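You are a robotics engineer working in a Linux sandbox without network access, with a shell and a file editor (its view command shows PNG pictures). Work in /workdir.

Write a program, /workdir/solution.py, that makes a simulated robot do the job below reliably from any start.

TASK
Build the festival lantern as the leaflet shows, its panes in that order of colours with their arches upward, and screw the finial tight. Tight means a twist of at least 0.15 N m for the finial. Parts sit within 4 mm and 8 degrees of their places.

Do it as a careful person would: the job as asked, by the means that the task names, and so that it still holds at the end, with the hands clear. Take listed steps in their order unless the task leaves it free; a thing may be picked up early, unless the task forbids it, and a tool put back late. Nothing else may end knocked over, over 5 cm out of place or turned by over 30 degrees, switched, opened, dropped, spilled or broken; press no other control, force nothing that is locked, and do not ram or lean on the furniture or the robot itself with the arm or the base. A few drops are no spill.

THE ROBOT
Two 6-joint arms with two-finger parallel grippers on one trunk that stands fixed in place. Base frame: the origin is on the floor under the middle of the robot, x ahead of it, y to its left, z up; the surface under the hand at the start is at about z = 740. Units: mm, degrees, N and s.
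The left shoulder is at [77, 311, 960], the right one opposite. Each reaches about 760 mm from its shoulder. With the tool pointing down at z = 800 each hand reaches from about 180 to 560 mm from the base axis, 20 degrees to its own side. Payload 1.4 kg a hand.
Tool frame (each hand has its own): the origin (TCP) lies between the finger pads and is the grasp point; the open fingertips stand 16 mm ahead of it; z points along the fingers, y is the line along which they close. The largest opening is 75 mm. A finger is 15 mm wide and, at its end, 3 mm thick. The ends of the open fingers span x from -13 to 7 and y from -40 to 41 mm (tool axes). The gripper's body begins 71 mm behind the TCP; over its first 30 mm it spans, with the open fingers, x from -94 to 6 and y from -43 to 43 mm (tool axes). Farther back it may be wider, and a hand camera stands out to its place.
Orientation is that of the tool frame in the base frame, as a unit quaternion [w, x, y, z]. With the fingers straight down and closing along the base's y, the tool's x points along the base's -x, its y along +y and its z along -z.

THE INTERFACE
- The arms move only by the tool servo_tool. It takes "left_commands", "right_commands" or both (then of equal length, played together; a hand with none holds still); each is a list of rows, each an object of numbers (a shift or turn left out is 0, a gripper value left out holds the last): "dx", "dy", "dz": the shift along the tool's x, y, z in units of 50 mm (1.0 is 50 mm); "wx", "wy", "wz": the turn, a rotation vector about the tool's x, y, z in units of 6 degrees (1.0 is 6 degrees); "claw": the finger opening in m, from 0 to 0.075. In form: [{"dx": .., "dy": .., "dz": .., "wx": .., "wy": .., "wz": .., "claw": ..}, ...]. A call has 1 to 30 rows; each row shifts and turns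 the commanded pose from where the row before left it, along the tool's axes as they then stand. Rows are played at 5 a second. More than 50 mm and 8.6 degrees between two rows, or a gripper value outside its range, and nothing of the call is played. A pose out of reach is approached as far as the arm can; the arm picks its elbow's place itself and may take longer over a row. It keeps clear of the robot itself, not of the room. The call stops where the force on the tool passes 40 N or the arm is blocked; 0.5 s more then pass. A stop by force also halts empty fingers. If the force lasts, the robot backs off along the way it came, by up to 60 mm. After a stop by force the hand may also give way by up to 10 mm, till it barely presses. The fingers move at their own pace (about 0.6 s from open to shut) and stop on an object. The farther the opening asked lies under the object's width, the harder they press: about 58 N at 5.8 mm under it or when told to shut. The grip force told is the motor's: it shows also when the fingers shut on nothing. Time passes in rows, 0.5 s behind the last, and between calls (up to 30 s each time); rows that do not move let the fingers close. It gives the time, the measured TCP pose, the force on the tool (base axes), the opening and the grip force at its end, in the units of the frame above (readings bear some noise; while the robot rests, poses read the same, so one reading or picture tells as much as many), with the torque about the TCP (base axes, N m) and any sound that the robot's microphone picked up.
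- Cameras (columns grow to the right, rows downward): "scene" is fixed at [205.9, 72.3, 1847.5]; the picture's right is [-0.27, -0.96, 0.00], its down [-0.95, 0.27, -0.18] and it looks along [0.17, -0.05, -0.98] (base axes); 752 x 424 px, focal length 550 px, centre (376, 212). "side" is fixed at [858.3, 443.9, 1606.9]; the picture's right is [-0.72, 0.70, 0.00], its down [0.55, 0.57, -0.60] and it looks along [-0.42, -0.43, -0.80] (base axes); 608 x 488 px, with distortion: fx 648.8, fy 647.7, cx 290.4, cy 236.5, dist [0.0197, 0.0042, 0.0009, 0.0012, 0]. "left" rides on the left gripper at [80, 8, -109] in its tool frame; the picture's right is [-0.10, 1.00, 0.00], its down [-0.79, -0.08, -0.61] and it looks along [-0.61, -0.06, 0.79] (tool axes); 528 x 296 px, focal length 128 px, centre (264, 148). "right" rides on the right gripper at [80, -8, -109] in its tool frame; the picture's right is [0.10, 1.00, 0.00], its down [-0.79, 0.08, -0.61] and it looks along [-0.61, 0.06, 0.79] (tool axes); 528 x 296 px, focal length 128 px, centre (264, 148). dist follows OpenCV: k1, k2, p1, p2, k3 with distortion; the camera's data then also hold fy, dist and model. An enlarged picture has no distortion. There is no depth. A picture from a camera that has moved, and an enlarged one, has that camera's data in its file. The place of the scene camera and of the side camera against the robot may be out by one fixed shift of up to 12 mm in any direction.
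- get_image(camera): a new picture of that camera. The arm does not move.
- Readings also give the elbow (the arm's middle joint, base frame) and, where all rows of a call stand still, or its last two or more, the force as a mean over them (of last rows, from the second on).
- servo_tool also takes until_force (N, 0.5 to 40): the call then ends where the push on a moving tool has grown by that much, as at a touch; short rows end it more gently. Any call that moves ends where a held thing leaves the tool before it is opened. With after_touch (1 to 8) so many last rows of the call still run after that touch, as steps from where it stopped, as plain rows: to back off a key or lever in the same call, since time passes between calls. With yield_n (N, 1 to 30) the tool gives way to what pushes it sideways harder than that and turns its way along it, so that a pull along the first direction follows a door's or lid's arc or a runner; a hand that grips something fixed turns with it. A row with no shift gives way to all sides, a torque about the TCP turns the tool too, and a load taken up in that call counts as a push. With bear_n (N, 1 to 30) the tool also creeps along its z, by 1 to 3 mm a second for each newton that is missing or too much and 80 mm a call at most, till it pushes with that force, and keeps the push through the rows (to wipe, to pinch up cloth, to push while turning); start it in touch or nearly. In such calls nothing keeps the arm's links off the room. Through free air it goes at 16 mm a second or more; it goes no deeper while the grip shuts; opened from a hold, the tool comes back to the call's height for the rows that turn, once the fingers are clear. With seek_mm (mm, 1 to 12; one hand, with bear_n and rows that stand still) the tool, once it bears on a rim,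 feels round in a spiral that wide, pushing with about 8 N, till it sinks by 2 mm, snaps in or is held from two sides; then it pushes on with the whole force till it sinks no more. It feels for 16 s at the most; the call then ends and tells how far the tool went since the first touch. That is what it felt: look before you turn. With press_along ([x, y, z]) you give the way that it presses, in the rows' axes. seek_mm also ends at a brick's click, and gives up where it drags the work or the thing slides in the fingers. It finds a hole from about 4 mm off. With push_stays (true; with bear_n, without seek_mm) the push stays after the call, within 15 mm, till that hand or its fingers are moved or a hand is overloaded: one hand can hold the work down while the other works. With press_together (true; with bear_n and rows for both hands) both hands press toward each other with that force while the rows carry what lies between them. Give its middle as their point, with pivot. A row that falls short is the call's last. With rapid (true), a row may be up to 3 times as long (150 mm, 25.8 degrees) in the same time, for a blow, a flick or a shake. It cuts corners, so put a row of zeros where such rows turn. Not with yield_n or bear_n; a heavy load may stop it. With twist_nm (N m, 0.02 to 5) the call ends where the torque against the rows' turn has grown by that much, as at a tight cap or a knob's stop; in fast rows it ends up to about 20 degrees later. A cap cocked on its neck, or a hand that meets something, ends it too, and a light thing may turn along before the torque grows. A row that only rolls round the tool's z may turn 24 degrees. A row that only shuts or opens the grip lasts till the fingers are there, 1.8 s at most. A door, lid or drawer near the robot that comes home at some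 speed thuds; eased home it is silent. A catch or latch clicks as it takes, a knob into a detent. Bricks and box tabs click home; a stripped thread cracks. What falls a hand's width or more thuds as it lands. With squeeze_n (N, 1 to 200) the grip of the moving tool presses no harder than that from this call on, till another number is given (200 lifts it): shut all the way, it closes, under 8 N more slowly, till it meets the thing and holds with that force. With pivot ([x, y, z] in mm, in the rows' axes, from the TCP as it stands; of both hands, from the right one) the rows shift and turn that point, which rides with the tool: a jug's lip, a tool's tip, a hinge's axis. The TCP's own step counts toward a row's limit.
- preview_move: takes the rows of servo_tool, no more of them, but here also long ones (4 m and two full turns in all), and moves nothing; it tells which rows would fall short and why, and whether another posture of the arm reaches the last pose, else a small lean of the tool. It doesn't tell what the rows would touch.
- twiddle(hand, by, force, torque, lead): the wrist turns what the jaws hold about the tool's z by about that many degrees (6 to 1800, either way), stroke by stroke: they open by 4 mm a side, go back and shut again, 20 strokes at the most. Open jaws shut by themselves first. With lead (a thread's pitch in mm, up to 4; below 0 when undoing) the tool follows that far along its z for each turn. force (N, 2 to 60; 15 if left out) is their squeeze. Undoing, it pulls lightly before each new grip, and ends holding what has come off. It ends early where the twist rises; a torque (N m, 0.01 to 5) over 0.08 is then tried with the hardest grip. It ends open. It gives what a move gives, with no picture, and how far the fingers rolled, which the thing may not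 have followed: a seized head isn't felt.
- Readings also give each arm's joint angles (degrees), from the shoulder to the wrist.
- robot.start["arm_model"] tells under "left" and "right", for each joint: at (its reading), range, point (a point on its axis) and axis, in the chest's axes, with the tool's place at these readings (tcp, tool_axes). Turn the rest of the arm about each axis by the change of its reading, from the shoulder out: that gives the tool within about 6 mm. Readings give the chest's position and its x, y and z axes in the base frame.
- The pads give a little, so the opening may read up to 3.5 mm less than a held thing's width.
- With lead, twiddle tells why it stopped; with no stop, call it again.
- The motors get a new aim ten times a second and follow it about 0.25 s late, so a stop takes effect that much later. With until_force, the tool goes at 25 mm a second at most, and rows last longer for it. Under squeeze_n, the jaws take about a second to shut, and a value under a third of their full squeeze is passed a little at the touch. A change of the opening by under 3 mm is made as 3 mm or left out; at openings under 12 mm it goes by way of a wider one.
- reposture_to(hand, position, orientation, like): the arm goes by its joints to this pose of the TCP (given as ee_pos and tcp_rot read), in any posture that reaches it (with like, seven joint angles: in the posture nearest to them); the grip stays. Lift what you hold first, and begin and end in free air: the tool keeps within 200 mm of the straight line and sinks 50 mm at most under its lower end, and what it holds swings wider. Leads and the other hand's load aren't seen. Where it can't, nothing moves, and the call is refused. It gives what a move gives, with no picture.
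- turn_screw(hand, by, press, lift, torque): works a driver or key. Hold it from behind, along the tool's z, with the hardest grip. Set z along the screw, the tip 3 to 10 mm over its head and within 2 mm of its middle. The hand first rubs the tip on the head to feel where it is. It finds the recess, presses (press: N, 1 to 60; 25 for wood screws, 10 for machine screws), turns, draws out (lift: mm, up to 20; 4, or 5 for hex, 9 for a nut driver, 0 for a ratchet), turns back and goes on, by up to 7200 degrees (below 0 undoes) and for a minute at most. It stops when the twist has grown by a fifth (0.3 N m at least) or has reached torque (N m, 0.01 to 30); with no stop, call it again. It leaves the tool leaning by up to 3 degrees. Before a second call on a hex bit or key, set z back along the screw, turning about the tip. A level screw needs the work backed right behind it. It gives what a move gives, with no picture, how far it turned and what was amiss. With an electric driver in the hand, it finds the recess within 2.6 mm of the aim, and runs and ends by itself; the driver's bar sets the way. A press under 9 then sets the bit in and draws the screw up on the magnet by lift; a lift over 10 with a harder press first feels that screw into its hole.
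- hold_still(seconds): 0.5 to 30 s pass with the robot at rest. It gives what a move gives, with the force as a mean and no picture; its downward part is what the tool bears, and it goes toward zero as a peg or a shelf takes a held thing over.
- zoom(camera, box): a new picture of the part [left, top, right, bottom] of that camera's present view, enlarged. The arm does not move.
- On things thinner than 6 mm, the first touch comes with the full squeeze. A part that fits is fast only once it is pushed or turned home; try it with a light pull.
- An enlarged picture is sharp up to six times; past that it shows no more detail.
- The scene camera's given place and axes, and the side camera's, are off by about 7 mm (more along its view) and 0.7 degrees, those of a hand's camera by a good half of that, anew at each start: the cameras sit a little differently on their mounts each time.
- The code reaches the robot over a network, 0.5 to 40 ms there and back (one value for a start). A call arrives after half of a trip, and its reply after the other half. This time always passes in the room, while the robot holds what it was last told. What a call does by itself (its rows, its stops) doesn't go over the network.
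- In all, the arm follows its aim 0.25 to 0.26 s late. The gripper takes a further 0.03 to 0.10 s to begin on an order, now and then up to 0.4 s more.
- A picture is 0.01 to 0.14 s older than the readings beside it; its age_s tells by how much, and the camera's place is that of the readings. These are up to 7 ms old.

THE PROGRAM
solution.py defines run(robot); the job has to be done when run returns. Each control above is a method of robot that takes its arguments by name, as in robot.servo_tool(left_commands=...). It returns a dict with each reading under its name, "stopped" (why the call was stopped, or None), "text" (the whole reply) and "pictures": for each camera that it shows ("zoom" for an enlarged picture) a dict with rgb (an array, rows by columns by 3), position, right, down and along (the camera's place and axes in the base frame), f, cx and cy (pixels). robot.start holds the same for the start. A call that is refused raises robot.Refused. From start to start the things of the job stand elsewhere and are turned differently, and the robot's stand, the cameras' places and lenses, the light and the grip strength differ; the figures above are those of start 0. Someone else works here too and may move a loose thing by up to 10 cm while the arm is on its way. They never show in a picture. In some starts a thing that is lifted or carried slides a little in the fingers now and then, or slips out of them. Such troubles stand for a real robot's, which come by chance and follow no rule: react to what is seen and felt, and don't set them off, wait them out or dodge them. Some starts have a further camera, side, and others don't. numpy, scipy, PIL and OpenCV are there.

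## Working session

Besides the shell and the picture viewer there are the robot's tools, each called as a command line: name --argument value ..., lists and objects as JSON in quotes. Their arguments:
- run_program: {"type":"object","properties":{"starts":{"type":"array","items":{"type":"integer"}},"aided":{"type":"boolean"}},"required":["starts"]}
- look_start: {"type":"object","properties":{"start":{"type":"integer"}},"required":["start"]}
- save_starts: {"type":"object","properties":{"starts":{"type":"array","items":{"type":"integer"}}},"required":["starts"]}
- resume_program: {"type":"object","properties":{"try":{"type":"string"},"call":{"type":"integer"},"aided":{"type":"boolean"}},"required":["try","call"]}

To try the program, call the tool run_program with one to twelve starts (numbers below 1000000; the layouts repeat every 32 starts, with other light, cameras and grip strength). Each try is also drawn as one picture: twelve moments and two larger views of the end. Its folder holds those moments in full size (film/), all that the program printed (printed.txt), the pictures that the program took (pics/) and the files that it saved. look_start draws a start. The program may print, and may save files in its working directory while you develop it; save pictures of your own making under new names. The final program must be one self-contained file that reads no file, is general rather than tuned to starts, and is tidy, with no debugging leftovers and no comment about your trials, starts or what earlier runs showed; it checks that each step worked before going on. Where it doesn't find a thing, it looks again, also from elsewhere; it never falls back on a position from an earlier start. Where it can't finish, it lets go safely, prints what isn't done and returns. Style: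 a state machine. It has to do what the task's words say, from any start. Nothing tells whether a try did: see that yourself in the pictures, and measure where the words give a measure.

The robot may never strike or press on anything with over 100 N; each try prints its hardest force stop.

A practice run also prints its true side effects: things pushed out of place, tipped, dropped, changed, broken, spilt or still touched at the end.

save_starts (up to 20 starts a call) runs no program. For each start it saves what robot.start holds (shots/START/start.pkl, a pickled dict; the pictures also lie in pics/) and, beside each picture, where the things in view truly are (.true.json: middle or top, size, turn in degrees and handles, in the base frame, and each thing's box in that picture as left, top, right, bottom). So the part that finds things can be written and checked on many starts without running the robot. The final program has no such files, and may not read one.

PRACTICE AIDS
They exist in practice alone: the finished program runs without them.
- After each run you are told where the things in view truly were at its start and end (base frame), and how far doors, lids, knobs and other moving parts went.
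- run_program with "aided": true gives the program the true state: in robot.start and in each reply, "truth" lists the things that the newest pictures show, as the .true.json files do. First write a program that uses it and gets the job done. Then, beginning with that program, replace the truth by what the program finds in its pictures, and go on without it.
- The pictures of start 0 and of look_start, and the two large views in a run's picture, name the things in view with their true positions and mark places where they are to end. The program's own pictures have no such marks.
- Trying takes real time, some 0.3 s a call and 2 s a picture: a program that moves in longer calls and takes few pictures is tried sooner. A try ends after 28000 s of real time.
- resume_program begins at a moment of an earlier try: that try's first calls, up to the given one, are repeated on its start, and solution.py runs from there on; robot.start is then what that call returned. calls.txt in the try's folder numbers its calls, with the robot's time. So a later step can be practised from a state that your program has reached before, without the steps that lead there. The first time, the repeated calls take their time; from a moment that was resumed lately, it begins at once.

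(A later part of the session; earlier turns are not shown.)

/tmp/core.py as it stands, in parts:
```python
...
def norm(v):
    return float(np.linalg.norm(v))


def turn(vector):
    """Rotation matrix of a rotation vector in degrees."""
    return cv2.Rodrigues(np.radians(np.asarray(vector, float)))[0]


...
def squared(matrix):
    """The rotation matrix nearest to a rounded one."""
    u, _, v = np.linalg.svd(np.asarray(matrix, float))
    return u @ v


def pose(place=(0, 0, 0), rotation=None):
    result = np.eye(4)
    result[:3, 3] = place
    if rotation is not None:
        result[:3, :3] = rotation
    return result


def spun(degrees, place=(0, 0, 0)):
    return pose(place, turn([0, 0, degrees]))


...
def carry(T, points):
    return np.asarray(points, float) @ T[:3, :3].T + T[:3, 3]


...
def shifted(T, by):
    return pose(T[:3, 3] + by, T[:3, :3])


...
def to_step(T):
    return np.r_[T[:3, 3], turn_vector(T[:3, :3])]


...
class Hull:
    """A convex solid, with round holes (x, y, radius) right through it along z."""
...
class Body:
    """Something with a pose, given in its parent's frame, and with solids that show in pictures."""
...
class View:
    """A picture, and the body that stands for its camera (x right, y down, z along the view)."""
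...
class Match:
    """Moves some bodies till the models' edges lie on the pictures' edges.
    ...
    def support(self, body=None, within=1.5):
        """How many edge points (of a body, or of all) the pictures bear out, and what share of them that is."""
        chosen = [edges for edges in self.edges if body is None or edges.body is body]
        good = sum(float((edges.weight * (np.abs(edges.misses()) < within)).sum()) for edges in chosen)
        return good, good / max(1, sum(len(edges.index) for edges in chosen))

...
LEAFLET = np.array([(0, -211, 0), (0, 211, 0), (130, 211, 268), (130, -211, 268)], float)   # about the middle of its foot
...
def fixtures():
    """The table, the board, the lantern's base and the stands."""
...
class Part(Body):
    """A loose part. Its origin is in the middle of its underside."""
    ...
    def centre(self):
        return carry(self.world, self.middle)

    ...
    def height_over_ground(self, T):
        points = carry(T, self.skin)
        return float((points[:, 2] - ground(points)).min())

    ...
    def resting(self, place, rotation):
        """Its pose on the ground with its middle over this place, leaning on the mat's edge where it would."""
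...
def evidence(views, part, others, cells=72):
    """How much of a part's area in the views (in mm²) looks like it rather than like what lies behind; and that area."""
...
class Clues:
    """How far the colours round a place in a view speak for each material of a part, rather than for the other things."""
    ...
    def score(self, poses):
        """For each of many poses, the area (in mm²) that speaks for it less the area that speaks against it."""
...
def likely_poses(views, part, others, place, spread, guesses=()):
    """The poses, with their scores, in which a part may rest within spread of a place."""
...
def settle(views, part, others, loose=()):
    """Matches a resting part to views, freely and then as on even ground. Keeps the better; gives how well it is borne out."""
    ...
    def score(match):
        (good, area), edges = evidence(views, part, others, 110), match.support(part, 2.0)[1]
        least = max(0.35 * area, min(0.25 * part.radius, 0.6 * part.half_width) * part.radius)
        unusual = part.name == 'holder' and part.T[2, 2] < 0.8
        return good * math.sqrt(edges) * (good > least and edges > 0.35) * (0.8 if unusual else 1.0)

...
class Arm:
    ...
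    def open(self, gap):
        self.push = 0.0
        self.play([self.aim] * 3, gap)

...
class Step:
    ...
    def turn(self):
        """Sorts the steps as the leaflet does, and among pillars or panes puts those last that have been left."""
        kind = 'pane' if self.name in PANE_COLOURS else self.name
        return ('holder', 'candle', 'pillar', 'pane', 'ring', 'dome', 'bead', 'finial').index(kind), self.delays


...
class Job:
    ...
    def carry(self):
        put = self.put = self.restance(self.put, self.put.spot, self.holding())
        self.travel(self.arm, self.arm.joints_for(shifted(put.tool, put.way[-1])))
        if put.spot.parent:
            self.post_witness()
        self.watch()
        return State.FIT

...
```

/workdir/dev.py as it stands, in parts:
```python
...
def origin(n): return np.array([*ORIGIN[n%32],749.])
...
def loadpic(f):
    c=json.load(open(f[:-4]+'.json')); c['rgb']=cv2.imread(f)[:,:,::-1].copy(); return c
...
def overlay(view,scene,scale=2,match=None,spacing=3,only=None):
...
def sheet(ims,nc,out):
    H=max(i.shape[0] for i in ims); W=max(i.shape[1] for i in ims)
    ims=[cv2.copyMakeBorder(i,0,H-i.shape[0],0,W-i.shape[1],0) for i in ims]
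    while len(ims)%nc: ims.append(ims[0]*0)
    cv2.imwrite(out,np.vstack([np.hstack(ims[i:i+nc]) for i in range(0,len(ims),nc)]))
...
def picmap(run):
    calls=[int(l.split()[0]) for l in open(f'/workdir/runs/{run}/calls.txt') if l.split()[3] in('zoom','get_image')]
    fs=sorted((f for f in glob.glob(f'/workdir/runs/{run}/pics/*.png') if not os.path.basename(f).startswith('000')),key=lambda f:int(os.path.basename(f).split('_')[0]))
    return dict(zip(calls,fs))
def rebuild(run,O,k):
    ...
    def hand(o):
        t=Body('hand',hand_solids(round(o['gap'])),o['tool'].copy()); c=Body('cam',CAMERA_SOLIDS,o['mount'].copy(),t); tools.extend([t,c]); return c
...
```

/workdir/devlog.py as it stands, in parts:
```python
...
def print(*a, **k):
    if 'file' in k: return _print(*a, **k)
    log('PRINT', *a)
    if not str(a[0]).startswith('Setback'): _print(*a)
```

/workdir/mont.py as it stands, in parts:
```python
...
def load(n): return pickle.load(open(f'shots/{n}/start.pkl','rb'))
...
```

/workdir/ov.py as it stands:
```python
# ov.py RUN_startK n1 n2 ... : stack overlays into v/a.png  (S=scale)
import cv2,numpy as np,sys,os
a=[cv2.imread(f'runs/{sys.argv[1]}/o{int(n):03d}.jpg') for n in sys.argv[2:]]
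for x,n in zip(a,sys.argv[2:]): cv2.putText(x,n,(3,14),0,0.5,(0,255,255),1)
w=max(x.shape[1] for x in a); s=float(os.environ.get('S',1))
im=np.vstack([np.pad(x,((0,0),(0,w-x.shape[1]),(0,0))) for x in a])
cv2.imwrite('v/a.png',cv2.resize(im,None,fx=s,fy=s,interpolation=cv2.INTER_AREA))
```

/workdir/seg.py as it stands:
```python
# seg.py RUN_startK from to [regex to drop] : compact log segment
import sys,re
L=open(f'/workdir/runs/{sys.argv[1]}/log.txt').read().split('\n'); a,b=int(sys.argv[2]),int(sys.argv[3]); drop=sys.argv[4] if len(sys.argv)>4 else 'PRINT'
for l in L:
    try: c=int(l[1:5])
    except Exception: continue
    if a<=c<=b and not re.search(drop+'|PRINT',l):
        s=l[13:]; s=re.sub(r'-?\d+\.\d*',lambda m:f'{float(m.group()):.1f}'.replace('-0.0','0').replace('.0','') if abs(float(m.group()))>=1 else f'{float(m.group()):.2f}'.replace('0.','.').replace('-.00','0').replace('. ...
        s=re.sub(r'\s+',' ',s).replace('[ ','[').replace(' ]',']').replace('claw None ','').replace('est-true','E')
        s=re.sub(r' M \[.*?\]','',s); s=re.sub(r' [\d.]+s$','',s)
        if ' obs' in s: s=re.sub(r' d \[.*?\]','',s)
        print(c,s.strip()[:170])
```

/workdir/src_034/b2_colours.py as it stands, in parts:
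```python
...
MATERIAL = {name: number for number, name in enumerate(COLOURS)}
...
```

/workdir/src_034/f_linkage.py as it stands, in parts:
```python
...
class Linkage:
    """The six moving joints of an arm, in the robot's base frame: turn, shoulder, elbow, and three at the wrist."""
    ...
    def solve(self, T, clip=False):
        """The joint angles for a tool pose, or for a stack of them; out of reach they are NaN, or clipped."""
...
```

View /workdir/v/a.png

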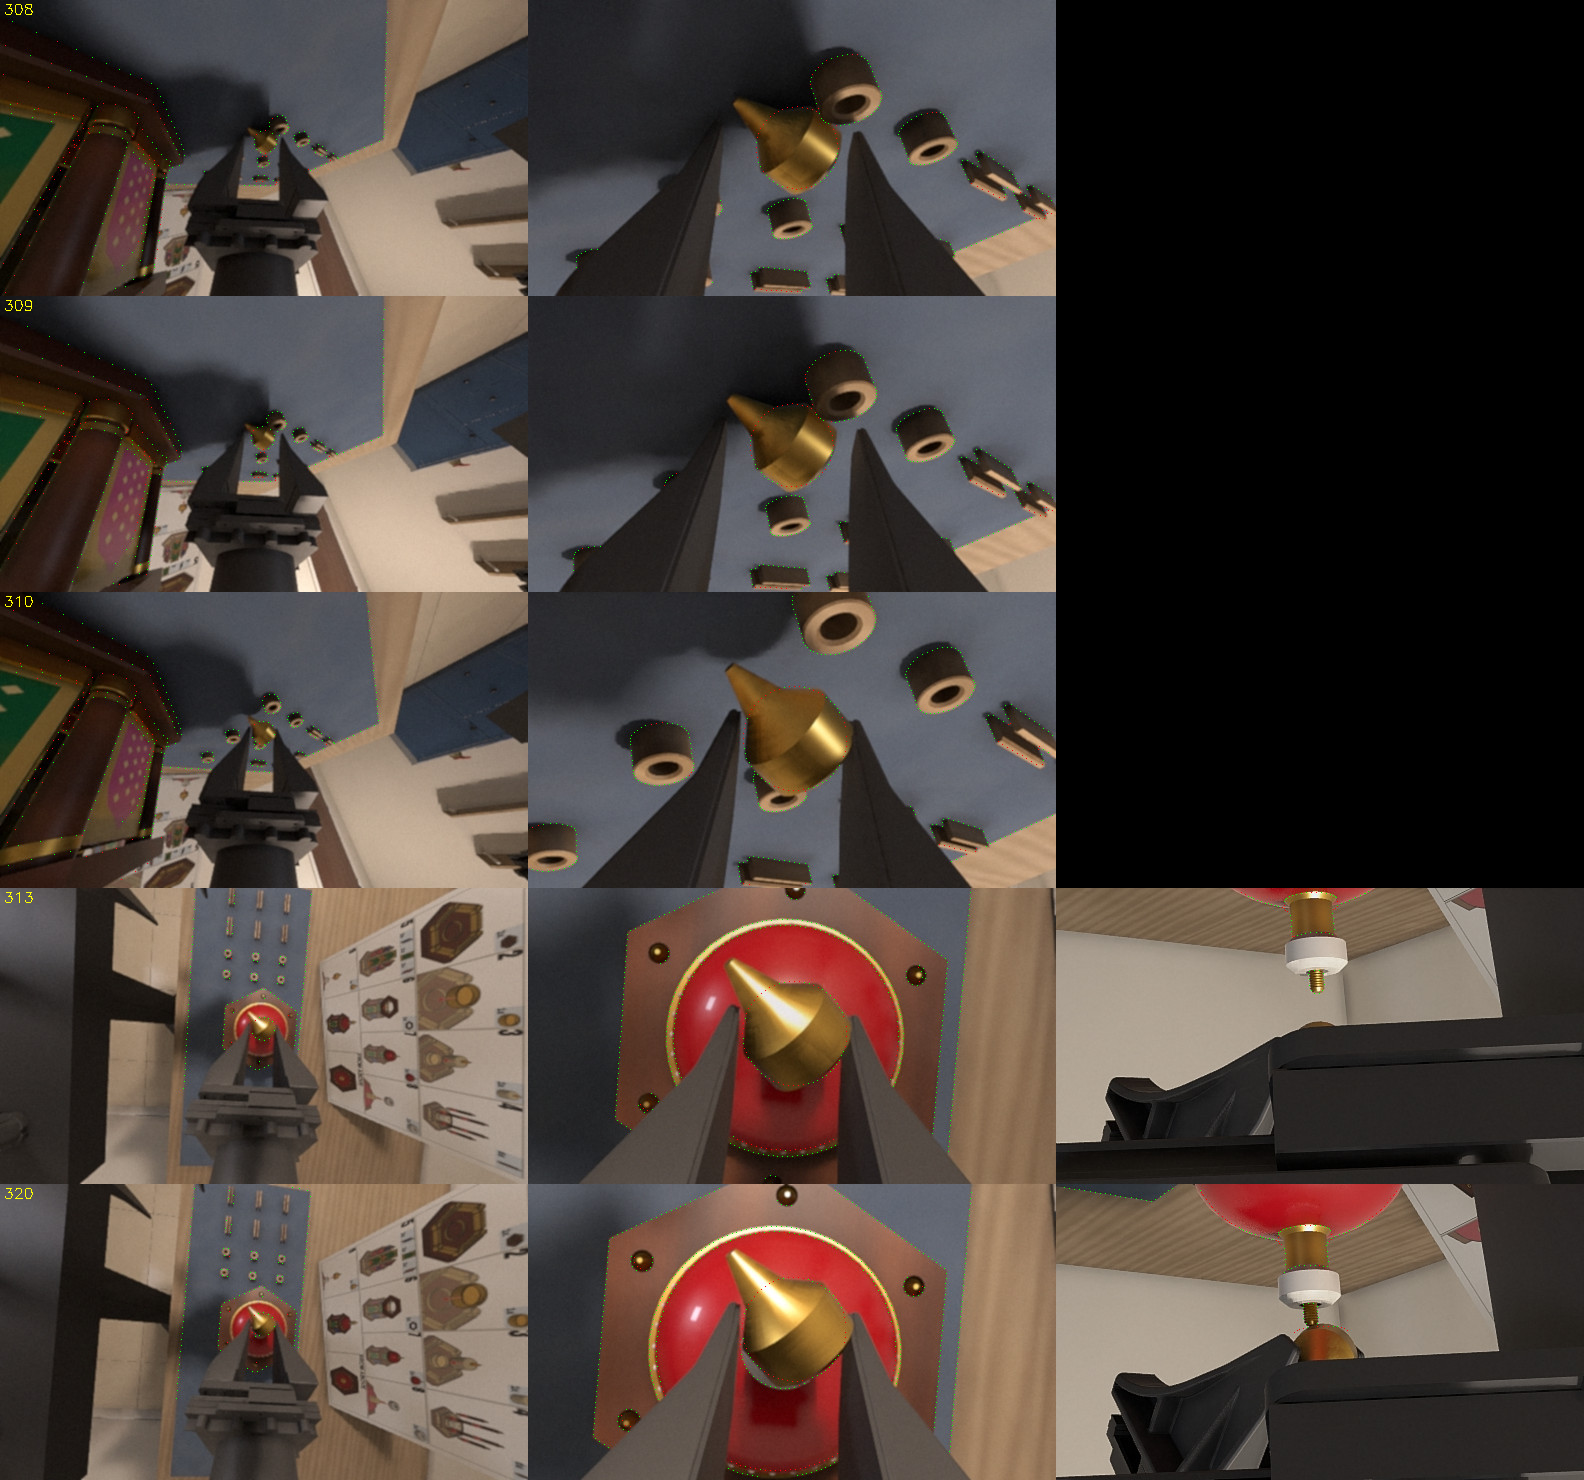

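```bash
cd /workdir && cat dev.py | head -90; cat t_near.py | head -60; ls runs/043_start71/f*.jpg | tail; ls runs/043_start71/pics | sed -n '1,6p'; ls runs/043_start71/pics | wc -l; head -5 runs/043_start71/calls.txt; du -sh runs; df -h . | tail -1
```

```text
import os, pickle, json, glob, sys, time
_src=''.join(open(f).read() for f in sorted(glob.glob('/workdir/src/*.py')))
open('/tmp/core.py','w').write(_src)
exec(compile(_src,'/tmp/core.py','exec'))
np.set_printoptions(precision=2, suppress=True, linewidth=200)
ORIGIN={0:(465,-30),1:(465,20),2:(465,-80),3:(565,70),4:(465,-30),5:(465,20),6:(515,20),7:(515,-80),8:(465,-80),9:(415,-30),10:(465,-30),11:(515,20)}
def origin(n): return np.array([*ORIGIN[n%32],749.])
def q2R(q): return Rotation.from_quat([q[1],q[2],q[3],q[0]]).as_matrix()
def loadpic(f):
    c=json.load(open(f[:-4]+'.json')); c['rgb']=cv2.imread(f)[:,:,::-1].copy(); return c
def cam_pose(c):
    u,_,v=np.linalg.svd(np.array([c['right'],c['down'],c['along']],float).T); return pose(c['position'],u@v)
def overlay(view,scene,scale=2,match=None,spacing=3,only=None):
    im=cv2.resize(view.rgb[:,:,::-1],None,fx=scale,fy=scale,interpolation=cv2.INTER_CUBIC)
    eye=view.camera.world[:3,3]
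    for b in only or scene:
        if not b.solids: continue
        loc,d=view.outline(b,spacing); P=carry(b.world,loc); px=view.project(P); i=np.flatnonzero(view.inside(px))
        if not len(i): continue
        al=unit(view.project(P[i]+.01*d[i]@b.world[:3,:3].T)-px[i]); n=al[:,::-1]*[1,-1]
        dep,_,_=view.cast(scene,np.r_[px[i]-.004*n,px[i]+.004*n]); ok=np.abs(dep.reshape(2,-1).min(0)-np.linalg.norm(P[i]-eye,axis=1))<1.2
        for p in px[i][ok]:
            q=np.round((p+.5)*scale-.5).astype(int); im[q[1]:q[1]+1,q[0]:q[0]+1]=(0,255,0)
    if match:
        for e in match.edges:
            if e.view is view:
                for p,w,m in zip(e.found,e.weight,e.misses()):
                    if w>.3 and abs(m)>1.5: cv2.circle(im,tuple(np.round((p+.5)*scale-.5).astype(int)),1,(0,0,255),-1)
    return im
def sheet(ims,nc,out):
    H=max(i.shape[0] for i in ims); W=max(i.shape[1] for i in ims)
    ims=[cv2.copyMakeBorder(i,0,H-i.shape[0],0,W-i.shape[1],0) for i in ims]
    while len(ims)%nc: ims.append(ims[0]*0)
    cv2.imwrite(out,np.vstack([np.hstack(ims[i:i+nc]) for i in range(0,len(ims),nc)]))
def stocked():
    s=fixtures()+[Body('pillar',SOLIDS['pillar'],T.copy()) for T in PILLAR_STANDS]
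    return s+[Body(c,SOLIDS[c],T.copy()) for c,T in zip(['pink','blue','blue','green','green','pink'],PANE_STANDS)]
def wide_of(run,o):
    "the wide picture that belongs to an observation record"
    best=None
    for f in glob.glob(f'/workdir/runs/{run}/pics/*_{o["side"]}.json'):
        d=norm(np.array(json.load(open(f))['position'])-carry(o['read'],[80,8 if o['side']=='left' else -8,-109]))
        if best is None or d<best[0]: best=(d,f[:-5]+'.png')
    return View(loadpic(best[1]),Body('c',T=o['tool']@o['mount']),o['bal'])
@functools.cache
def picmap(run):
    calls=[int(l.split()[0]) for l in open(f'/workdir/runs/{run}/calls.txt') if l.split()[3] in('zoom','get_image')]
    fs=sorted((f for f in glob.glob(f'/workdir/runs/{run}/pics/*.png') if not os.path.basename(f).startswith('000')),key=lambda f:int(os.path.basename(f).split('_')[0]))
    return dict(zip(calls,fs))
def rebuild(run,O,k):
    "views, scene and parts of observation k"
    o=O[k]; n=len(o['cams']); d=f'/workdir/runs/{run}/pics/'; tools=[]
    def hand(o):
        t=Body('hand',hand_solids(round(o['gap'])),o['tool'].copy()); c=Body('cam',CAMERA_SOLIDS,o['mount'].copy(),t); tools.extend([t,c]); return c
    c=hand(o); vs=[]
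    for j in range(n):
        f=picmap(run)[o['call']-n+1+j]
        if j==2: w=[p for p in O[:k] if p['side'] not in (o['side'],'')][-1]; vs.append(View(loadpic(f),hand(w),w['bal']))
        else: vs.append(View(loadpic(f),c,o['bal']))
    parts=[Part(n,T.copy(),s) for n,T,s,_ in o['parts']]; F=fixtures()
    if 'base' in o: F[2].T=o['base']
    return vs,F+parts+tools,parts
def true_of(o,n,name):
    t=o['truth']; t=t['things'] if isinstance(t,dict) else t
    return [dict(x,c=np.array(x['centre'])-origin(n)) for x in t if name in x['name'].split()[-1]]
from dev import *
# find_near on pairs of zoom views from run 034 sight() observations, starting from a disturbed pose
def one(a):
    run,k1,k2,pi=a; O=pickle.load(open(f'runs/{run}/obs.pkl','rb')); n=int(run.split('start')[1])
    v1,_,_=rebuild(run,O,k1); v2,scene,parts=rebuild(run,O,k2); p=parts[pi]; T=p.T.copy(); rng=np.random.default_rng(k1)
    views=[v1[1].kept(),v2[1].kept()]; p.T=p.resting(p.centre+rng.normal(0,7,3),Rotation.random(random_state=k1).as_matrix()); t=time.time()
    ok=find_near(views,p,[b for b in scene if b is not p and b.name not in('hand','cam')])
    return f'{run} {k1},{k2} {p.name} ok{ok} dc{p.centre-carry(T,p.middle)} dax {angle_between(p.T[:3,2],T[:3,2]):.1f} z{T[2,2]:.2f} perched {p.perched} base{angle_between(views[0].camera.T[:3,3]-p.centre,views[1].camera.T[:3,3]-p.centre):.0f} {time.time()-t:.1f}s'
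if __name__=='__main__':
    jobs=[]
    for run in sys.argv[1:]:
        O=pickle.load(open(f'runs/{run}/obs.pkl','rb')); seen=set()
        for k in range(8,len(O)-2):
            f=O[k]['free']
            if len(f)==1 and O[k+1]['free']==f and O[k-1]['free']!=f and not O[k]['parts'][f[0]][3] and not O[k+1]['parts'][f[0]][3] and not O[k]['parts'][f[0]][2] and (f[0],tuple((O[k]['parts'][f[0]][1][:3,3]/20).round())) not in seen:
                seen.add((f[0],tuple((O[k]['parts'][f[0]][1][:3,3]/20).round()))); jobs.append((run,k,k+1,f[0]))
    from multiprocessing import Pool
    print('\n'.join(Pool(2).map(one,jobs[:44],1)))
runs/043_start71/f1338_in_hand_finial.jpg
runs/043_start71/f1345_in_hand_finial.jpg
runs/043_start71/f1349_in_hand_finial.jpg
runs/043_start71/f1353_in_hand_finial.jpg
runs/043_start71/f1357_in_hand_finial.jpg
runs/043_start71/f1365_in_hand_finial.jpg
runs/043_start71/f1369_in_hand_finial.jpg
runs/043_start71/f1382_near_finial.jpg
runs/043_start71/f1391_part_finial.jpg
runs/043_start71/f1397_near_finial.jpg
000_left.json
000_left.png
000_right.json
000_right.png
000_scene.json
000_scene.png
2268
1 0.1 s get_image
2 3.8 s servo_tool
3 7.4 s servo_tool
4 7.4 s get_image
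5 7.5 s zoom
8.9G	runs
/dev/vda        252G   11G   71G  13% /
```

```bash
cd /workdir && cat > rf.py <<'EOF'
from dev import *
# replay of FIND entries
@functools.cache
def obs(run): return pickle.load(open(f'/workdir/runs/{run}/obs.pkl','rb'))
def entry(run,call,kind=None):
    O=obs(run); return next(k for k,o in enumerate(O) if o['n']==-1 and o['call']==call and (kind is None or o['find']==kind))
def setup(run,k):
    O=obs(run); o=O[k]; F=fixtures(); F[2].T=o['base']
    leaf=Body('leaflet', [Hull(np.r_[LEAFLET, LEAFLET * [0, 1, 0] + [150, 0, 0]], 'other')], o['leaf'])
    others=F+[leaf]+[Part(n,T.copy()) for n,T in o['parts']]; p=Part(o['name'],o['T0'].copy()); pm=picmap(run); n=len(o['cams'])
    if o['find']=='find_near':
        prev=[q for q in O[:k] if q['n']>0][-n:]; fs=[pm[q['call']-len(q['cams'])+2] for q in prev]
    else: fs=[pm[c] for c in sorted(c for c in pm if c<=o['call'])[-n:]]
    vs=[View(loadpic(f),Body('c',T=T.copy()),b) for f,T,b in zip(fs,o['camT'],o['bals'])]
    return o,vs,p,others
def desc(p): return f'c{p.centre.round(1)} ax{p.T[:3,2].round(2)}'
if __name__=='__main__':
    run=sys.argv[1]; o,vs,p,others=setup(run,entry(run,int(sys.argv[2]),'find_near')); ims=[]
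    print('run gave',o['ok'],carry(o['T'],p.middle),o['T'][:3,2])
    c=likely_poses(vs,p,others,p.centre,22,[p.T]); C=[v.camera.T.copy() for v in vs]
    for s,T in [(0,p.T)]+c:
        p.T=T; a=desc(p); sc,p.T,per=settle(vs,p,others,vs[1:]); m=Match(vs,others+[p],{p:[.01]*6},[4],[p],3.0)
        print(f'{s:.0f}',a,'->',desc(p),f'{sc:.0f}',per,'ev',np.round(evidence(vs,p,others,110)),'sup',np.round(m.support(p,2),2),f'h{p.height_over_ground(p.T):.1f}')
        ims+= [overlay(v,others+[p],1,only=[p]) for v in vs]
    sheet(ims,len(vs)*(2 if len(vs)==1 else 1),'v/a.png')
EOF
export OMP_NUM_THREADS=1 OPENBLAS_NUM_THREADS=1; python3 rf.py 043_start71 1147; grep FIND runs/043_start71/log.txt | grep finial | grep -v in_hand | cut -c1-150
```

```text
run gave True [-82.25 138.9   17.22] [-0.52 -0.68  0.52]
0 c[-79.7 143.6  20.6] ax[-0.26 -0.11  0.96] -> c[-79.6 144.9  20.9] ax[-0.28 -0.08  0.96] 788 True ev [1100. 1255.] sup [75.31  0.52] h1.7
526 c[-79.7 141.7  21. ] ax[-0.22 -0.34  0.92] -> c[-79.4 142.7  20.5] ax[-0.23 -0.29  0.93] 700 True ev [1114. 1241.] sup [54.14  0.39] h1.0
522 c[-82.8 140.7  20.8] ax[-0.59 -0.39  0.71] -> c[-83.  141.3  19. ] ax[-0.63 -0.53  0.57] 661 True ev [1033. 1232.] sup [54.81  0.39] h0.1
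513 c[-82.2 137.1  17.9] ax[-0.49 -0.75  0.44] -> c[-81.7 139.2  17.2] ax[-0.52 -0.73  0.44] 850 True ev [1127. 1255.] sup [88.41  0.58] h-0.8
[  10    7.4]   FIND find_part True finial [ 130.05 -247.82    3.73] ax[47.54 31.98] z-0.00 perched False moved 278.9 2s
[1046 1014.6]   FIND find_near True finial [ 130.34 -247.72    3.95] ax[47.14 32.57] z0.00 perched False moved 0.4 1s
[1093 1077.4]   FIND find_near True finial [-163.11   70.51   13.01] ax[49.31 29.18] z0.00 perched False moved 1.8 1s
[1122 1123.7]   FIND find_part True finial [-76.62 154.25  12.73] ax[ -3.86 -57.17] z0.00 perched False moved 83.6 2s
[1129 1137.1]   FIND find_near True finial [-75.44 145.15   4.52] ax[-14.7   -6.04] z0.96 perched True moved 10.3 1s
[1147 1172.2]   FIND find_near True finial [-73.42 150.46   8.42] ax[-29.75 -38.97] z0.52 perched True moved 6.4 1s
[1382 1385.5]   FIND find_near False finial [ -0.77  -1.94 201.62] ax[-0.4   0.27] z1.00 perched False moved 0.0 0s
[1391 1394.2]   FIND find_part True finial [ 22.28 257.89  12.74] ax[ 44.46 -36.14] z0.00 perched False moved 325.1 2s
[1397 1408.6]   FIND find_near True finial [ 22.24 257.94  12.57] ax[ 43.99 -36.71] z0.00 perched False moved 0.3 1s
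```

View /workdir/v/a.png

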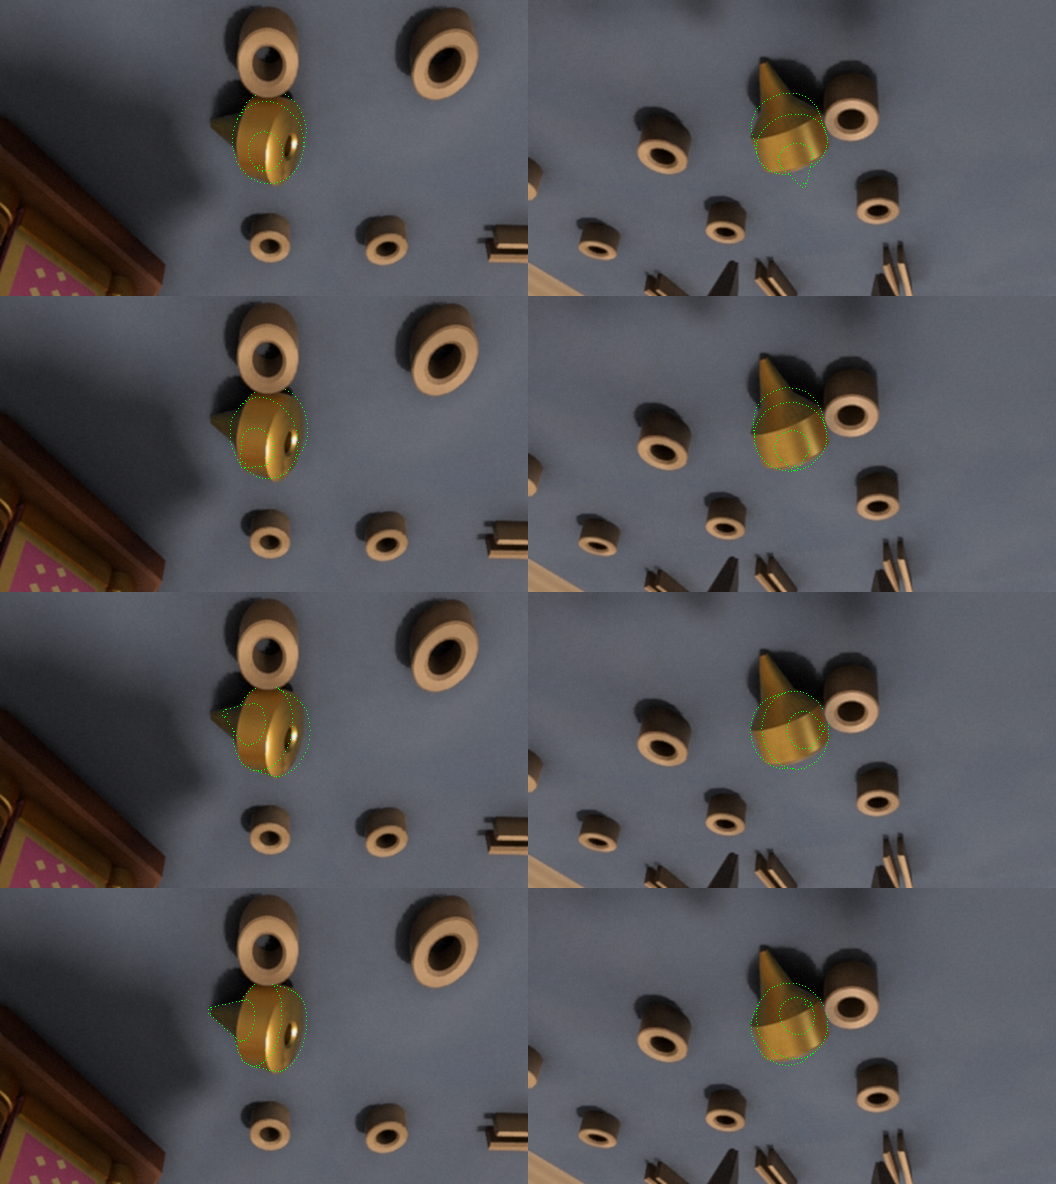

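```bash
cd /workdir && cat src/b2_colours.py | cut -c1-220 | head -100 | sed -n '1,12p;70,100p'; cat > t1.py <<'EOF'
from rf import *
run='043_start71'; o,vs,p,others=setup(run,entry(run,1147,'find_near')); ims=[]
clues=[Clues(v,p,others,p.centre,p.radius+29) for v in vs]
P=np.array([p.resting(np.array([x,y,0.]),spun(a)[:3,:3]@turn([0,121,0])) for a in range(200,300,10) for x in range(-86,-74,2) for y in range(136,152,2)])
s=sum(c.score(P) for c in clues)/2; p.T=P[s.argmax()]; print(s.max(),desc(p))
sc,p.T,per=settle(vs,p,others,vs[1:]); m=Match(vs,others+[p],{p:[.01]*6},[4],[p],3.0)
print(desc(p),f'{sc:.0f}',per,'ev',np.round(evidence(vs,p,others,110)),'sup',np.round(m.support(p,2),2),f'h{p.height_over_ground(p.T):.1f}', sum(c.score(p.T[None]) for c in clues)/2)
ims=[overlay(v,others+[p],1,only=[p]) for v in vs]+[cv2.resize(cv2.cvtColor((c.votes[MATERIAL['gilt']]*127+127).astype(np.uint8),8),(296,296),interpolation=0) for c in clues]
sheet(ims,2,'v/a.png')
EOF
export OMP_NUM_THREADS=1 OPENBLAS_NUM_THREADS=1; python3 t1.py
```

```text
# ---------------------------------------------------------------------------- colours

# Each material has two typical looks, relative to the blue mat in the same picture:
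# (share, mean, deviations, correlations) of the logarithms of red / green, blue / green and green.
COLOURS = {
    'other': [(0.50, (0.160, -0.200, -0.60), (0.150, 0.150, 0.60), (-0.60, 0.00, 0.00)),
              (0.50, (0.150, -0.200, 0.45), (0.070, 0.090, 0.35), (-0.60, 0.00, 0.00))],
    'mat': [(0.11, (0.004, -0.011, -0.61), (0.022, 0.024, 0.18), (-0.21, -0.11, 0.12)),
            (0.89, (-0.000, 0.001, -0.02), (0.018, 0.019, 0.13), (-0.24, -0.08, 0.07))],
    'table': [(0.04, (0.253, -0.346, -0.51), (0.032, 0.054, 0.23), (-0.77, 0.01, 0.02)),
              (0.96, (0.250, -0.341, 0.22), (0.021, 0.025, 0.17), (-0.46, -0.56, 0.36))],
    colour = colour_of(cv2.blur(rgb, (5, 5))[::3, ::3]).reshape(-1, 3)
    blue = colour[:, 1] - colour[:, 0]
    colour = colour[(blue > -0.02) & (blue < 0.42) & (colour[:, 1] > 0.0) & (np.abs(colour[:, 2] - 4.55) < 0.55)]
    if len(colour) < 300:
        return None
    return np.median(colour[colour[:, 2] >= np.median(colour[:, 2])], 0)


def likelihood(colour, material):
    """How well colours (relative to the mat's) suit materials, as a logarithm; 0 is no better than chance."""
    off = np.einsum('...ij,...j->...i', LOOK_WHITEN[material], colour[..., None, :] - LOOK_MEAN[material])
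    return np.maximum((LOOK_PEAK[material] - 3.5 * np.log1p((off ** 2).sum(-1) / 4.0)).max(-1), 0.0)


def vote(colour, material, other):
    """From 1, where a colour speaks for a material, to -1, where it speaks for the other."""
    return np.tanh((likelihood(colour, material) - likelihood(colour, other)) / 2)


def distinct_pairs():
    """Which two materials differ enough for the edge between them to show."""
    numbers = np.arange(len(COLOURS))
    typical = LOOK_MEAN[:, :, None] + 1.5 * np.r_[np.eye(3), -np.eye(3)] @ LOOK_SPREAD.swapaxes(-1, -2)
    votes = vote(typical[:, None], numbers[:, None, None, None], numbers[:, None, None])
    clarity = (votes.mean(-1) * LOOK_SHARE[:, None]).sum(-1)
    return clarity + clarity.T > 1.5


DISTINCT = distinct_pairs()
LIKE_THE_ROOM = [MATERIAL['table'], MATERIAL['bead']]   # the table ends anywhere, and the leaflet is white
DISTINCT[LIKE_THE_ROOM, MATERIAL['other']] = DISTINCT[MATERIAL['other'], LIKE_THE_ROOM] = False
482.75861881043215 c[-76.  138.    9.3] ax[ 0.15 -0.84 -0.52]
c[-76.5 138.3   9.4] ax[ 0.12 -0.85 -0.51] 1265 False ev [1301. 1350.] sup [149.61   0.76] h0.1 [498.47]
```

View /workdir/v/a.png

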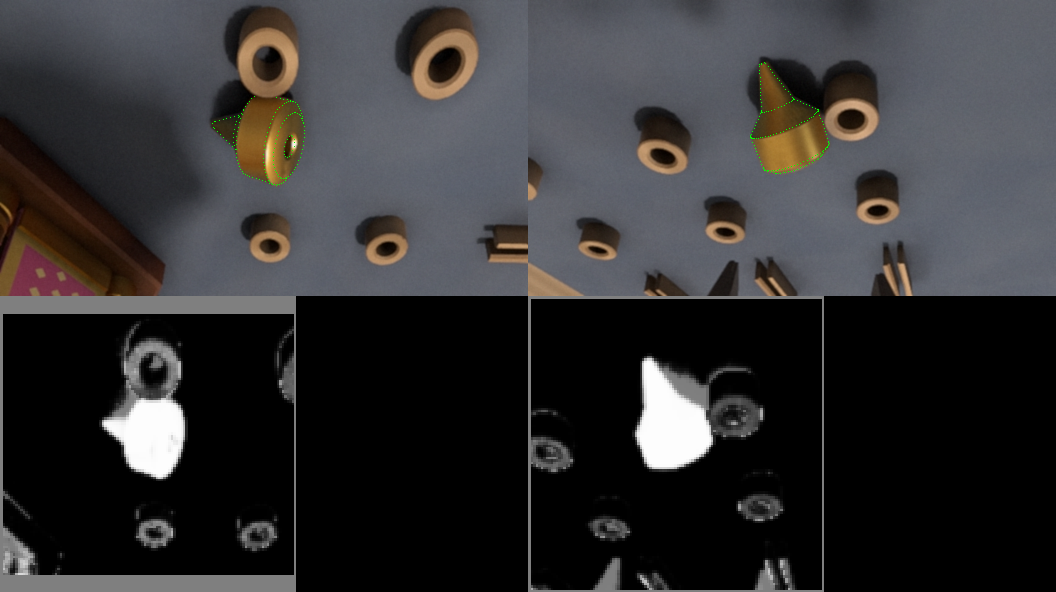

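```bash
cd /workdir && python3 seg.py 043_start70 500 540 'STATE recover|SETBACK recover' | cut -c1-170 | head -70; ls runs/043_start70/f05*
```

```text
501 obs134 l tcp [49.4 345.2 115.1] sup 474/.91
501 pink [50 352 .01] ax[.03 .18] | E [.07 .15 .01] tilt 0 moved [.02 .01 0 -.07 -.18 -.01] sup 29/.65
502 play l n5 tcp [48.9 357.6 89.6] err [-1.2 .50 2.7] .41 F [.50 -.30 .10] gap 17
504 obs135 l tcp [51.9 353.4 91.1] sup 454/.88
504 pink [50 352 .01] ax[-.15 .17] | E [-.08 .16 .01] tilt 0 moved [-.01 .02 .01 .01 -.19 .06] sup 15/.67
505 play l n2 tcp [50 357.3 87.9] err [-.39 .18 2.4] .38 F [1.3 -.80 .80] gap 17
507 obs136 l tcp [51 355.7 88.2] sup 465/.85
507 pink [50.1 352 .01] ax[-.01 .21] | E [.07 .19 .01] tilt 0 moved [.05 0 0 -.04 .14 .13] sup 15/.43
508 play l n2 tcp [50.3 357.8 87.8] err [.47 .36 4.2] .46 F [2 -.50 -.10] gap 17
510 obs137 l tcp [50.2 357.7 87.8] sup 451/.84
510 pink [50.1 352 .01] ax[0 .29] | E [.11 .26 .01] tilt 0 moved [.03 0 0 -.08 .02 .09] sup 15/.53
511 play l n6 claw 0 {'squeeze_n': 30} tcp [49.8 357.7 87.9] err [.07 .36 4.2] .37 F [-1.2 -1 .30] gap 3.2
512 play l n5 tcp [49.6 357.7 103.7] err [-.32 .28 2.8] .31 F [1.1 -1.9 -.40] gap 3.2
513 play l n5 tcp [50.3 356.7 120.3] err [.33 -.72 2.4] .25 F [-.80 .90 -.60] gap 3.2
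515 obs138 l tcp [49.1 359 119.9] sup 446/.84
515 pink [49.3 352.2 32] ax[-.05 1.1] | E [.22 .02 .99] tilt 0 moved [.64 -1.2 -.01 -.84 -.37 .07] sup 39/.65
515 STATE carry pink sb0 rt1470
516 play r n21 tcp [-325.8 -521.6 239.5] err [-6.5 -3.2 -13.4] .34 F [.80 -1.6 .50] gap 74.5
518 play l n38 tcp [24.4 -30.7 119.7] err [.23 .49 1.6] .16 F [1.4 -1.7 -.80] gap 3.2
519 play r n21 claw 75 tcp [-211.4 -234.4 184] err [-6.9 -4.6 -11] .34 F [0 .70 -.70] gap 74.5
521 obs139 r tcp [-211.5 -234.4 183.8] sup 632/.79
523 obs140 r tcp [-211.6 -234.4 183.9] sup 632/.78
526 obs141 l tcp [24.2 -27.6 119.6] sup 1501/.78
526 pink [18.9 -30.3 31.6] ax[.40 -.10] | E [.15 -.36 .64] tilt 1 moved [-.51 -.11 -.03 .18 .33 .12] sup 121/.90
526 STATE fit pink sb0 rt1512
527 play l n3 tcp [25.4 -31.4 122.9] err [.52 .19 2.3] .27 F [-.70 2.3 -.20] gap 3.2
530 obs142 l tcp [24.9 -30.4 123.1] sup 1542/.78
530 pink [19.6 -32.9 34.9] ax[.27 -.19] | E [-.16 -.08 -.12] tilt 1 moved [-.04 .45 -.24 .35 .05 .11] sup 132/.92
531 play l n2 tcp [25.1 -31.4 123.7] err [.20 .04 2.7] .25 F [-.10 .70 .10] gap 3.2
534 obs143 l tcp [24.9 -31.1 123.7] sup 1545/.79
534 pink [19.7 -33.6 35.6] ax[.19 -.24] | E [-.20 .18 .59] tilt 1 moved [-.06 .07 .09 .13 .01 .07] sup 130/.89
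535 play l n6 tcp [33.7 -46.8 118.1] err [-.25 -.06 1.4] .22 F [-.80 1.5 -.80] gap 3.2
538 obs144 l tcp [31.1 -44.8 115.4] sup 889/.52
538 pink [25.1 -46.9 27.6] ax[.68 -.50] | E [.60 -6.3 .59] tilt 1 moved [.03 .23 .21 .15 -.03 .03] sup 34/.39
540 FIND find_in_hand False pink [25.1 -46.9 27.6] ax[.68 -.50] | E [.60 -6.3 .59] tilt 1 z1 perched False moved 0
540 SETBACK fit the pink is not to be seen in the hand
540 STATE give_up pink sb15 rt1541
540 SETBACK give_up no free way for the left arm
540 STATE finish pink sb16 rt1542
540 SETBACK finish no free way for the left arm
540 END cpu 169.2
runs/043_start70/f0540_in_hand_pink.jpg
```

```bash
cd /workdir && python3 ov.py 043_start70 143 144; grep -A3 "obs144" runs/043_start70/log.txt | cut -c1-220;  grep " take " runs/043_start70/log.txt | tail -1 | cut -c1-250
```

```text
[ 538  513.6]  obs144 l tcp [ 31.06 -44.76 115.43] d [ 2.86  3.06  0.75 -0.27  0.41  0.02] sup 889/0.52 1.2s
[ 538  513.6]       pink [ 25.09 -46.9   27.6 ] ax[ 0.68 -0.5 ] | est-true [ 0.6  -6.27  0.59] tilt 1 moved [ 0.03  0.23  0.21  0.15 -0.03  0.03] sup 34/0.39
[ 540  513.6]   FIND find_in_hand False pink [ 25.09 -46.9   27.6 ] ax[ 0.68 -0.5 ] | est-true [ 0.6  -6.27  0.59] tilt 1 z1.00 perched False moved 0.0 1s
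[ 540  513.6] SETBACK fit the pink is not to be seen in the hand
[ 495  463.3]    take l at [ 50. 352.   0.] tilt50 w4 c5.2 q[  2.  61.  54.  69. 140.  93.] | put l at [ 29. -50.  16.] tilt50 w4 c23.6 q[ 43.  66.  39.  57. 137.  66.]
```

View /workdir/v/a.png

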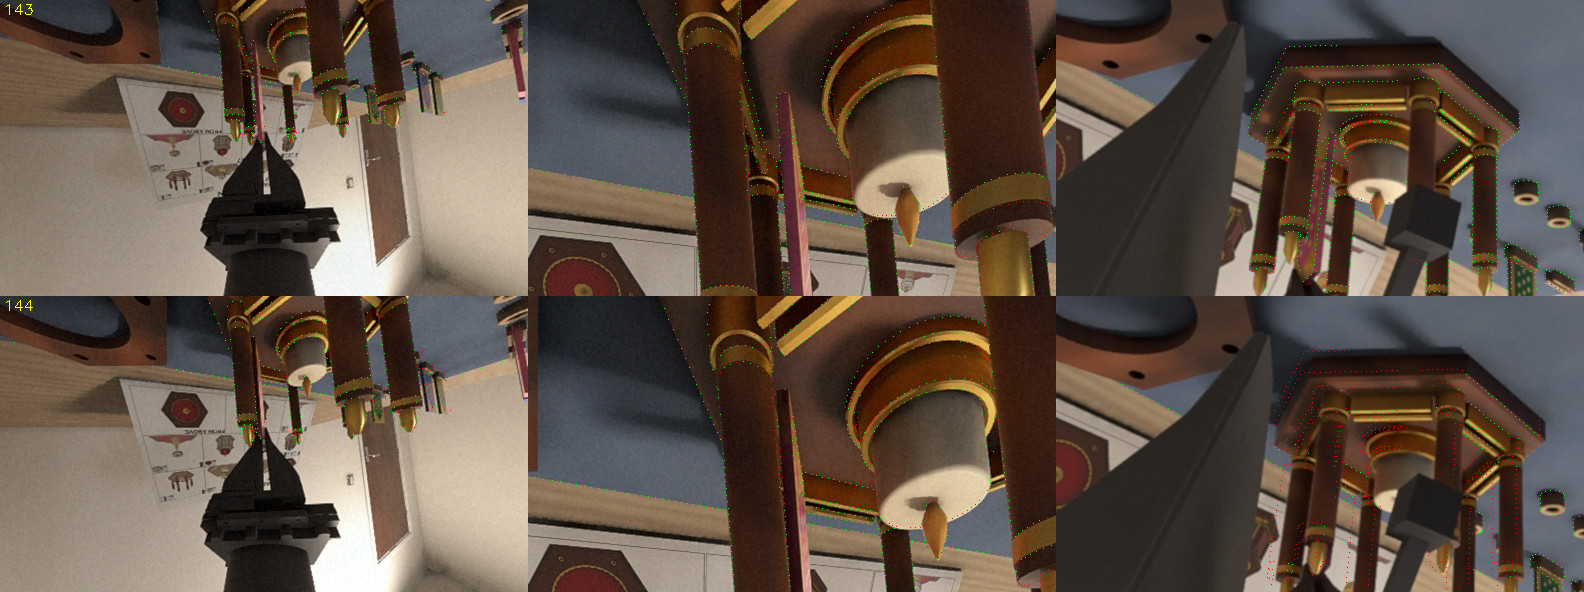

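```bash
cd /workdir && cat > tr.py <<'EOF'
from rf import *
# tr.py RUN_startK n1 n2 .. : truth at observations
run=sys.argv[1]; n=int(run.split('start')[1]); O=obs(run)
for k in sys.argv[2:]:
    o=next(q for q in O if q['n']==int(k)); t=o['truth']; t=t['things'] if isinstance(t,dict) else t
    print(k,o['call'],'base',to_step(o['base'])[[0,1,5]].round(1),' '.join(f"{x['name'].split()[-1][:3]}({','.join(str(int(v)) for v in np.array(x['centre'])-origin(n))}){'t%d'%x['tilt'] if x['tilt'] else ''}" for x in t if norm((np.array(x['centre'])-origin(n))[:2])<float(os.environ.get('R',110))))
EOF
python3 tr.py 043_start70 141 142 143 144; grep -E "^53[4-6] " runs/043_start70/calls.txt; cat runs/043_start70/printed.txt | tail -5; ls runs/043_start70 | grep -v -E "^(o[0-9]|ck|f[0-9])"
```

```text
141 526 base [ 0.3 -0.2  0.1] pil(57,-33,69) pil(57,33,69) pil(0,66,69) pil(0,-66,69) pan(19,-30,74)t1 pil(-57,-33,69) pil(-57,33,69) hol(0,1,24) can(0,1,50)
142 530 base [ 0.5 -0.1  0.1] pil(57,-33,69) pil(57,33,69) pil(0,66,69) pil(0,-66,69) pan(20,-33,78)t1 pil(-57,-33,69) pil(-57,33,69) hol(0,1,24) can(0,1,50)
143 534 base [ 0.5 -0.1  0.1] pil(57,-33,69) pil(57,33,69) pil(0,66,69) pil(0,-66,69) pan(20,-34,78)t1 pil(-57,-33,69) pil(-57,33,69) hol(0,1,24) can(0,1,50)
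144 538 base [ 1.3 -6.2 -0.2] pil(57,-33,69) pil(57,33,69) pil(0,66,69) pil(0,-66,69) pan(25,-41,70)t1 pil(-57,-33,69) pil(-57,33,69) hol(0,1,24) can(0,1,50)
534 510.7 s zoom
535 513.6 s servo_tool
536 513.6 s get_image
Not done: pink, green, blue, blue, green, pink, ring, dome, bead, finial
calls.txt
film
film.png
log.txt
obs.pkl
pics
printed.txt
solution.py
```

```bash
cd /workdir && cat > t1.py <<'EOF'
from rf import *
run='043_start70'; O=obs(run); st=pickle.load(open(glob.glob('shots/*/start.pkl')[0],'rb'))
L=Linkage(st['arm_model']['left'],pose(st['chest position'],squared(np.transpose(st['chest axes']))))
B=pose(origin(70))
for n in range(134,145):
    k=next(i for i,o in enumerate(O) if o['n']==n); o=O[k]
    if o['side']!='left': continue
    vs,scene,parts=rebuild(run,O,k); hand=vs[0].camera.parent
    if n==144:
        d=np.array([.5,-.1,0])-o['base'][:3,3]; scene[2].T=shifted(o['base'],d); hand.T=shifted(hand.T,d)
        for p in parts:
            if norm(p.T[:2,3])<90: p.T=shifted(p.T,d)
    use=[b for b in scene if b.name in('board','base','stands','pillar','holder','candle')]
    m=Match(vs[:2],scene,{hand:[3,3,3,1,1,1]},[10,7,5,4],use)
    qr=L.solve(o['read']); qt=L.solve(B@hand.T)
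    print(n,'read',(o['read'][:3,3]-origin(70)).round(1),'true',hand.T[:3,3].round(1),'q',qr.round(1),'dq',(qt-qr).round(2),np.round(m.support(),2))
EOF
export OMP_NUM_THREADS=1 OPENBLAS_NUM_THREADS=1; python3 t1.py; cat src/f_linkage.py | head -60
```

```text
134 read [ 57.2 343.2 115.7] true [ 49.3 345.4 115.3] q [  3.4  60.9  44.1  75.6 137.7  98.9] dq [ 0.41  4.68 -8.06  7.72  2.21 -2.76] [135.3    0.94]
135 read [ 57.1 356.6  90.7] true [ 52.2 352.6  91.3] q [  1.9  60.1  51.4  67.1 137.7  96.8] dq [ 1.12  4.87 -8.7   8.31  2.33 -2.32] [133.54   0.95]
136 read [ 55.3 360.7  87.6] true [ 51.2 355.6  88.3] q [  1.4  59.4  53.5  65.2 137.7  96.1] dq [ 1.25  4.74 -8.47  8.17  2.33 -2.25] [131.07   0.92]
137 read [ 54.6 362.8  87.2] true [ 50.2 357.9  87.9] q [  1.1  59.7  52.9  65.8 137.5  95.8] dq [ 1.17  4.66 -8.39  8.09  2.16 -2.33] [127.98   0.92]
138 read [ 54.9 361.7 119.6] true [ 48.7 359.2 120.1] q [  1.2  58.8  47.1  72.6 137.4  95.9] dq [ 0.95  4.49 -7.88  7.58  2.32 -2.57] [157.23   0.9 ]
141 read [ 21.9 -37.6 124.9] true [ 24.3 -27.5 119.6] q [ 42.5  57.3  50.9  48.3 134.5  67.4] dq [-0.15  4.89 -8.11  6.53  2.62 -4.39] [731.72   0.72]
142 read [ 22.6 -42.3 128.3] true [ 24.9 -30.3 123.1] q [ 42.8  58.5  47.9  50.3 134.6  67.6] dq [-0.3   5.06 -8.58  7.03  2.55 -4.25] [697.34   0.73]
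143 read [ 22.8 -43.4 128.9] true [ 24.9 -31.1 123.7] q [ 42.8  58.8  47.   50.8 134.6  67.7] dq [-0.32  5.04 -8.57  7.06  2.52 -4.23] [691.32   0.74]
144 read [ 31.8 -59.7 123.5] true [ 30.2 -38.6 115.4] q [ 43.4  69.2  28.   60.3 134.8  68.5] dq [-0.76  2.52 -3.32  4.43  2.26 -4.37] [664.29   0.77]

# ---------------------------------------------------------------------------- an arm's joints

class Linkage:
    """The six moving joints of an arm, in the robot's base frame: turn, shoulder, elbow, and three at the wrist."""

    MOVING = [0, 1, 3, 4, 5, 6]

    def __init__(self, model, chest):
        self.rest = np.array(model['at'])[self.MOVING]
        self.limits = np.array(model['range'])[self.MOVING]
        self.points = carry(chest, np.array(model['point'])[self.MOVING])
        self.axes = unit(np.array(model['axis'])[self.MOVING] @ chest[:3, :3].T)
        self.tool = chest @ pose(model['tcp'], squared(np.array(model['tool_axes']).T))
        foot, shoulder, elbow, wrist, hinge, roll = self.points
        self.sense = np.sign(self.axes[0, 2])
        self.root = np.array([foot[0], foot[1], shoulder[2]])
        self.offset = norm(shoulder - self.root)
        self.upper, self.fore = norm(elbow - shoulder), norm(wrist - elbow)
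        self.kink = angle_between(wrist - elbow, UP) - self.rest[1] - self.rest[2]
        crossing = hinge + self.axes[4] * ((roll - hinge) @ self.axes[4])
        self.neck, self.crossing = norm(crossing - wrist), carry(inverse(self.tool), crossing)

    def chain(self, joints):
        """The tool's pose, and a point and the direction of each joint's axis."""
        T, points, axes = np.eye(4), [], []
        for point, axis, angle in zip(self.points, self.axes, joints - self.rest):
            points.append(carry(T, point))
            axes.append(T[:3, :3] @ axis)
            rotation = turn(axis * angle)
            T = T @ pose(point - rotation @ point, rotation)
        return T @ self.tool, np.array(points), np.array(axes)

    def solve(self, T, clip=False):
        """The joint angles for a tool pose, or for a stack of them; out of reach they are NaN, or clipped."""
        x, z = T[..., :3, 0], T[..., :3, 2]
        wrist = T[..., :3, 3] + T[..., :3, :3] @ self.crossing - self.root
        azimuth = np.arctan2(wrist[..., 1], wrist[..., 0])
        cosine, sine = np.cos(azimuth), np.sin(azimuth)
        pitch = (np.arctan2(z[..., 0] * cosine + z[..., 1] * sine, z[..., 2]) + math.pi / 4) % (2 * math.pi) - math.pi / 4
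        lean = np.arcsin(np.clip(z[..., 1] * cosine - z[..., 0] * sine, -1, 1))
        plain = np.stack([np.cos(pitch) * cosine, np.cos(pitch) * sine, -np.sin(pitch)], -1)
        roll = np.arctan2((x * np.cross(z, plain)).sum(-1), (x * plain).sum(-1))
        out = np.hypot(wrist[..., 0], wrist[..., 1]) - self.offset - self.neck * np.sin(pitch)
        up = wrist[..., 2] - self.neck * np.cos(pitch)
        stretch = (out ** 2 + up ** 2 - self.upper ** 2 - self.fore ** 2) / (2 * self.upper * self.fore)
        bend = np.where(clip | (np.abs(stretch) <= 1), np.arccos(np.clip(stretch, -1, 1)), np.nan)
        shoulder = np.arctan2(out, up) - np.arctan2(self.fore * np.sin(bend), self.upper + self.fore * np.cos(bend))
        elbow = bend - math.radians(self.kink)
        return np.degrees(np.stack([self.sense * azimuth, shoulder, elbow, pitch - shoulder - elbow,
                                    math.pi / 2 - self.sense * lean, self.sense * roll], -1))

    def margin(self, joints):
        """How far the joints are from their limits, and the elbow from straight."""
        room = np.minimum(joints - self.limits[:, 0], self.limits[:, 1] - joints).min(-1)
        return np.nan_to_num(np.minimum(room, (joints[..., 2] + self.kink - 14) / 1.5), nan=-99)
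```

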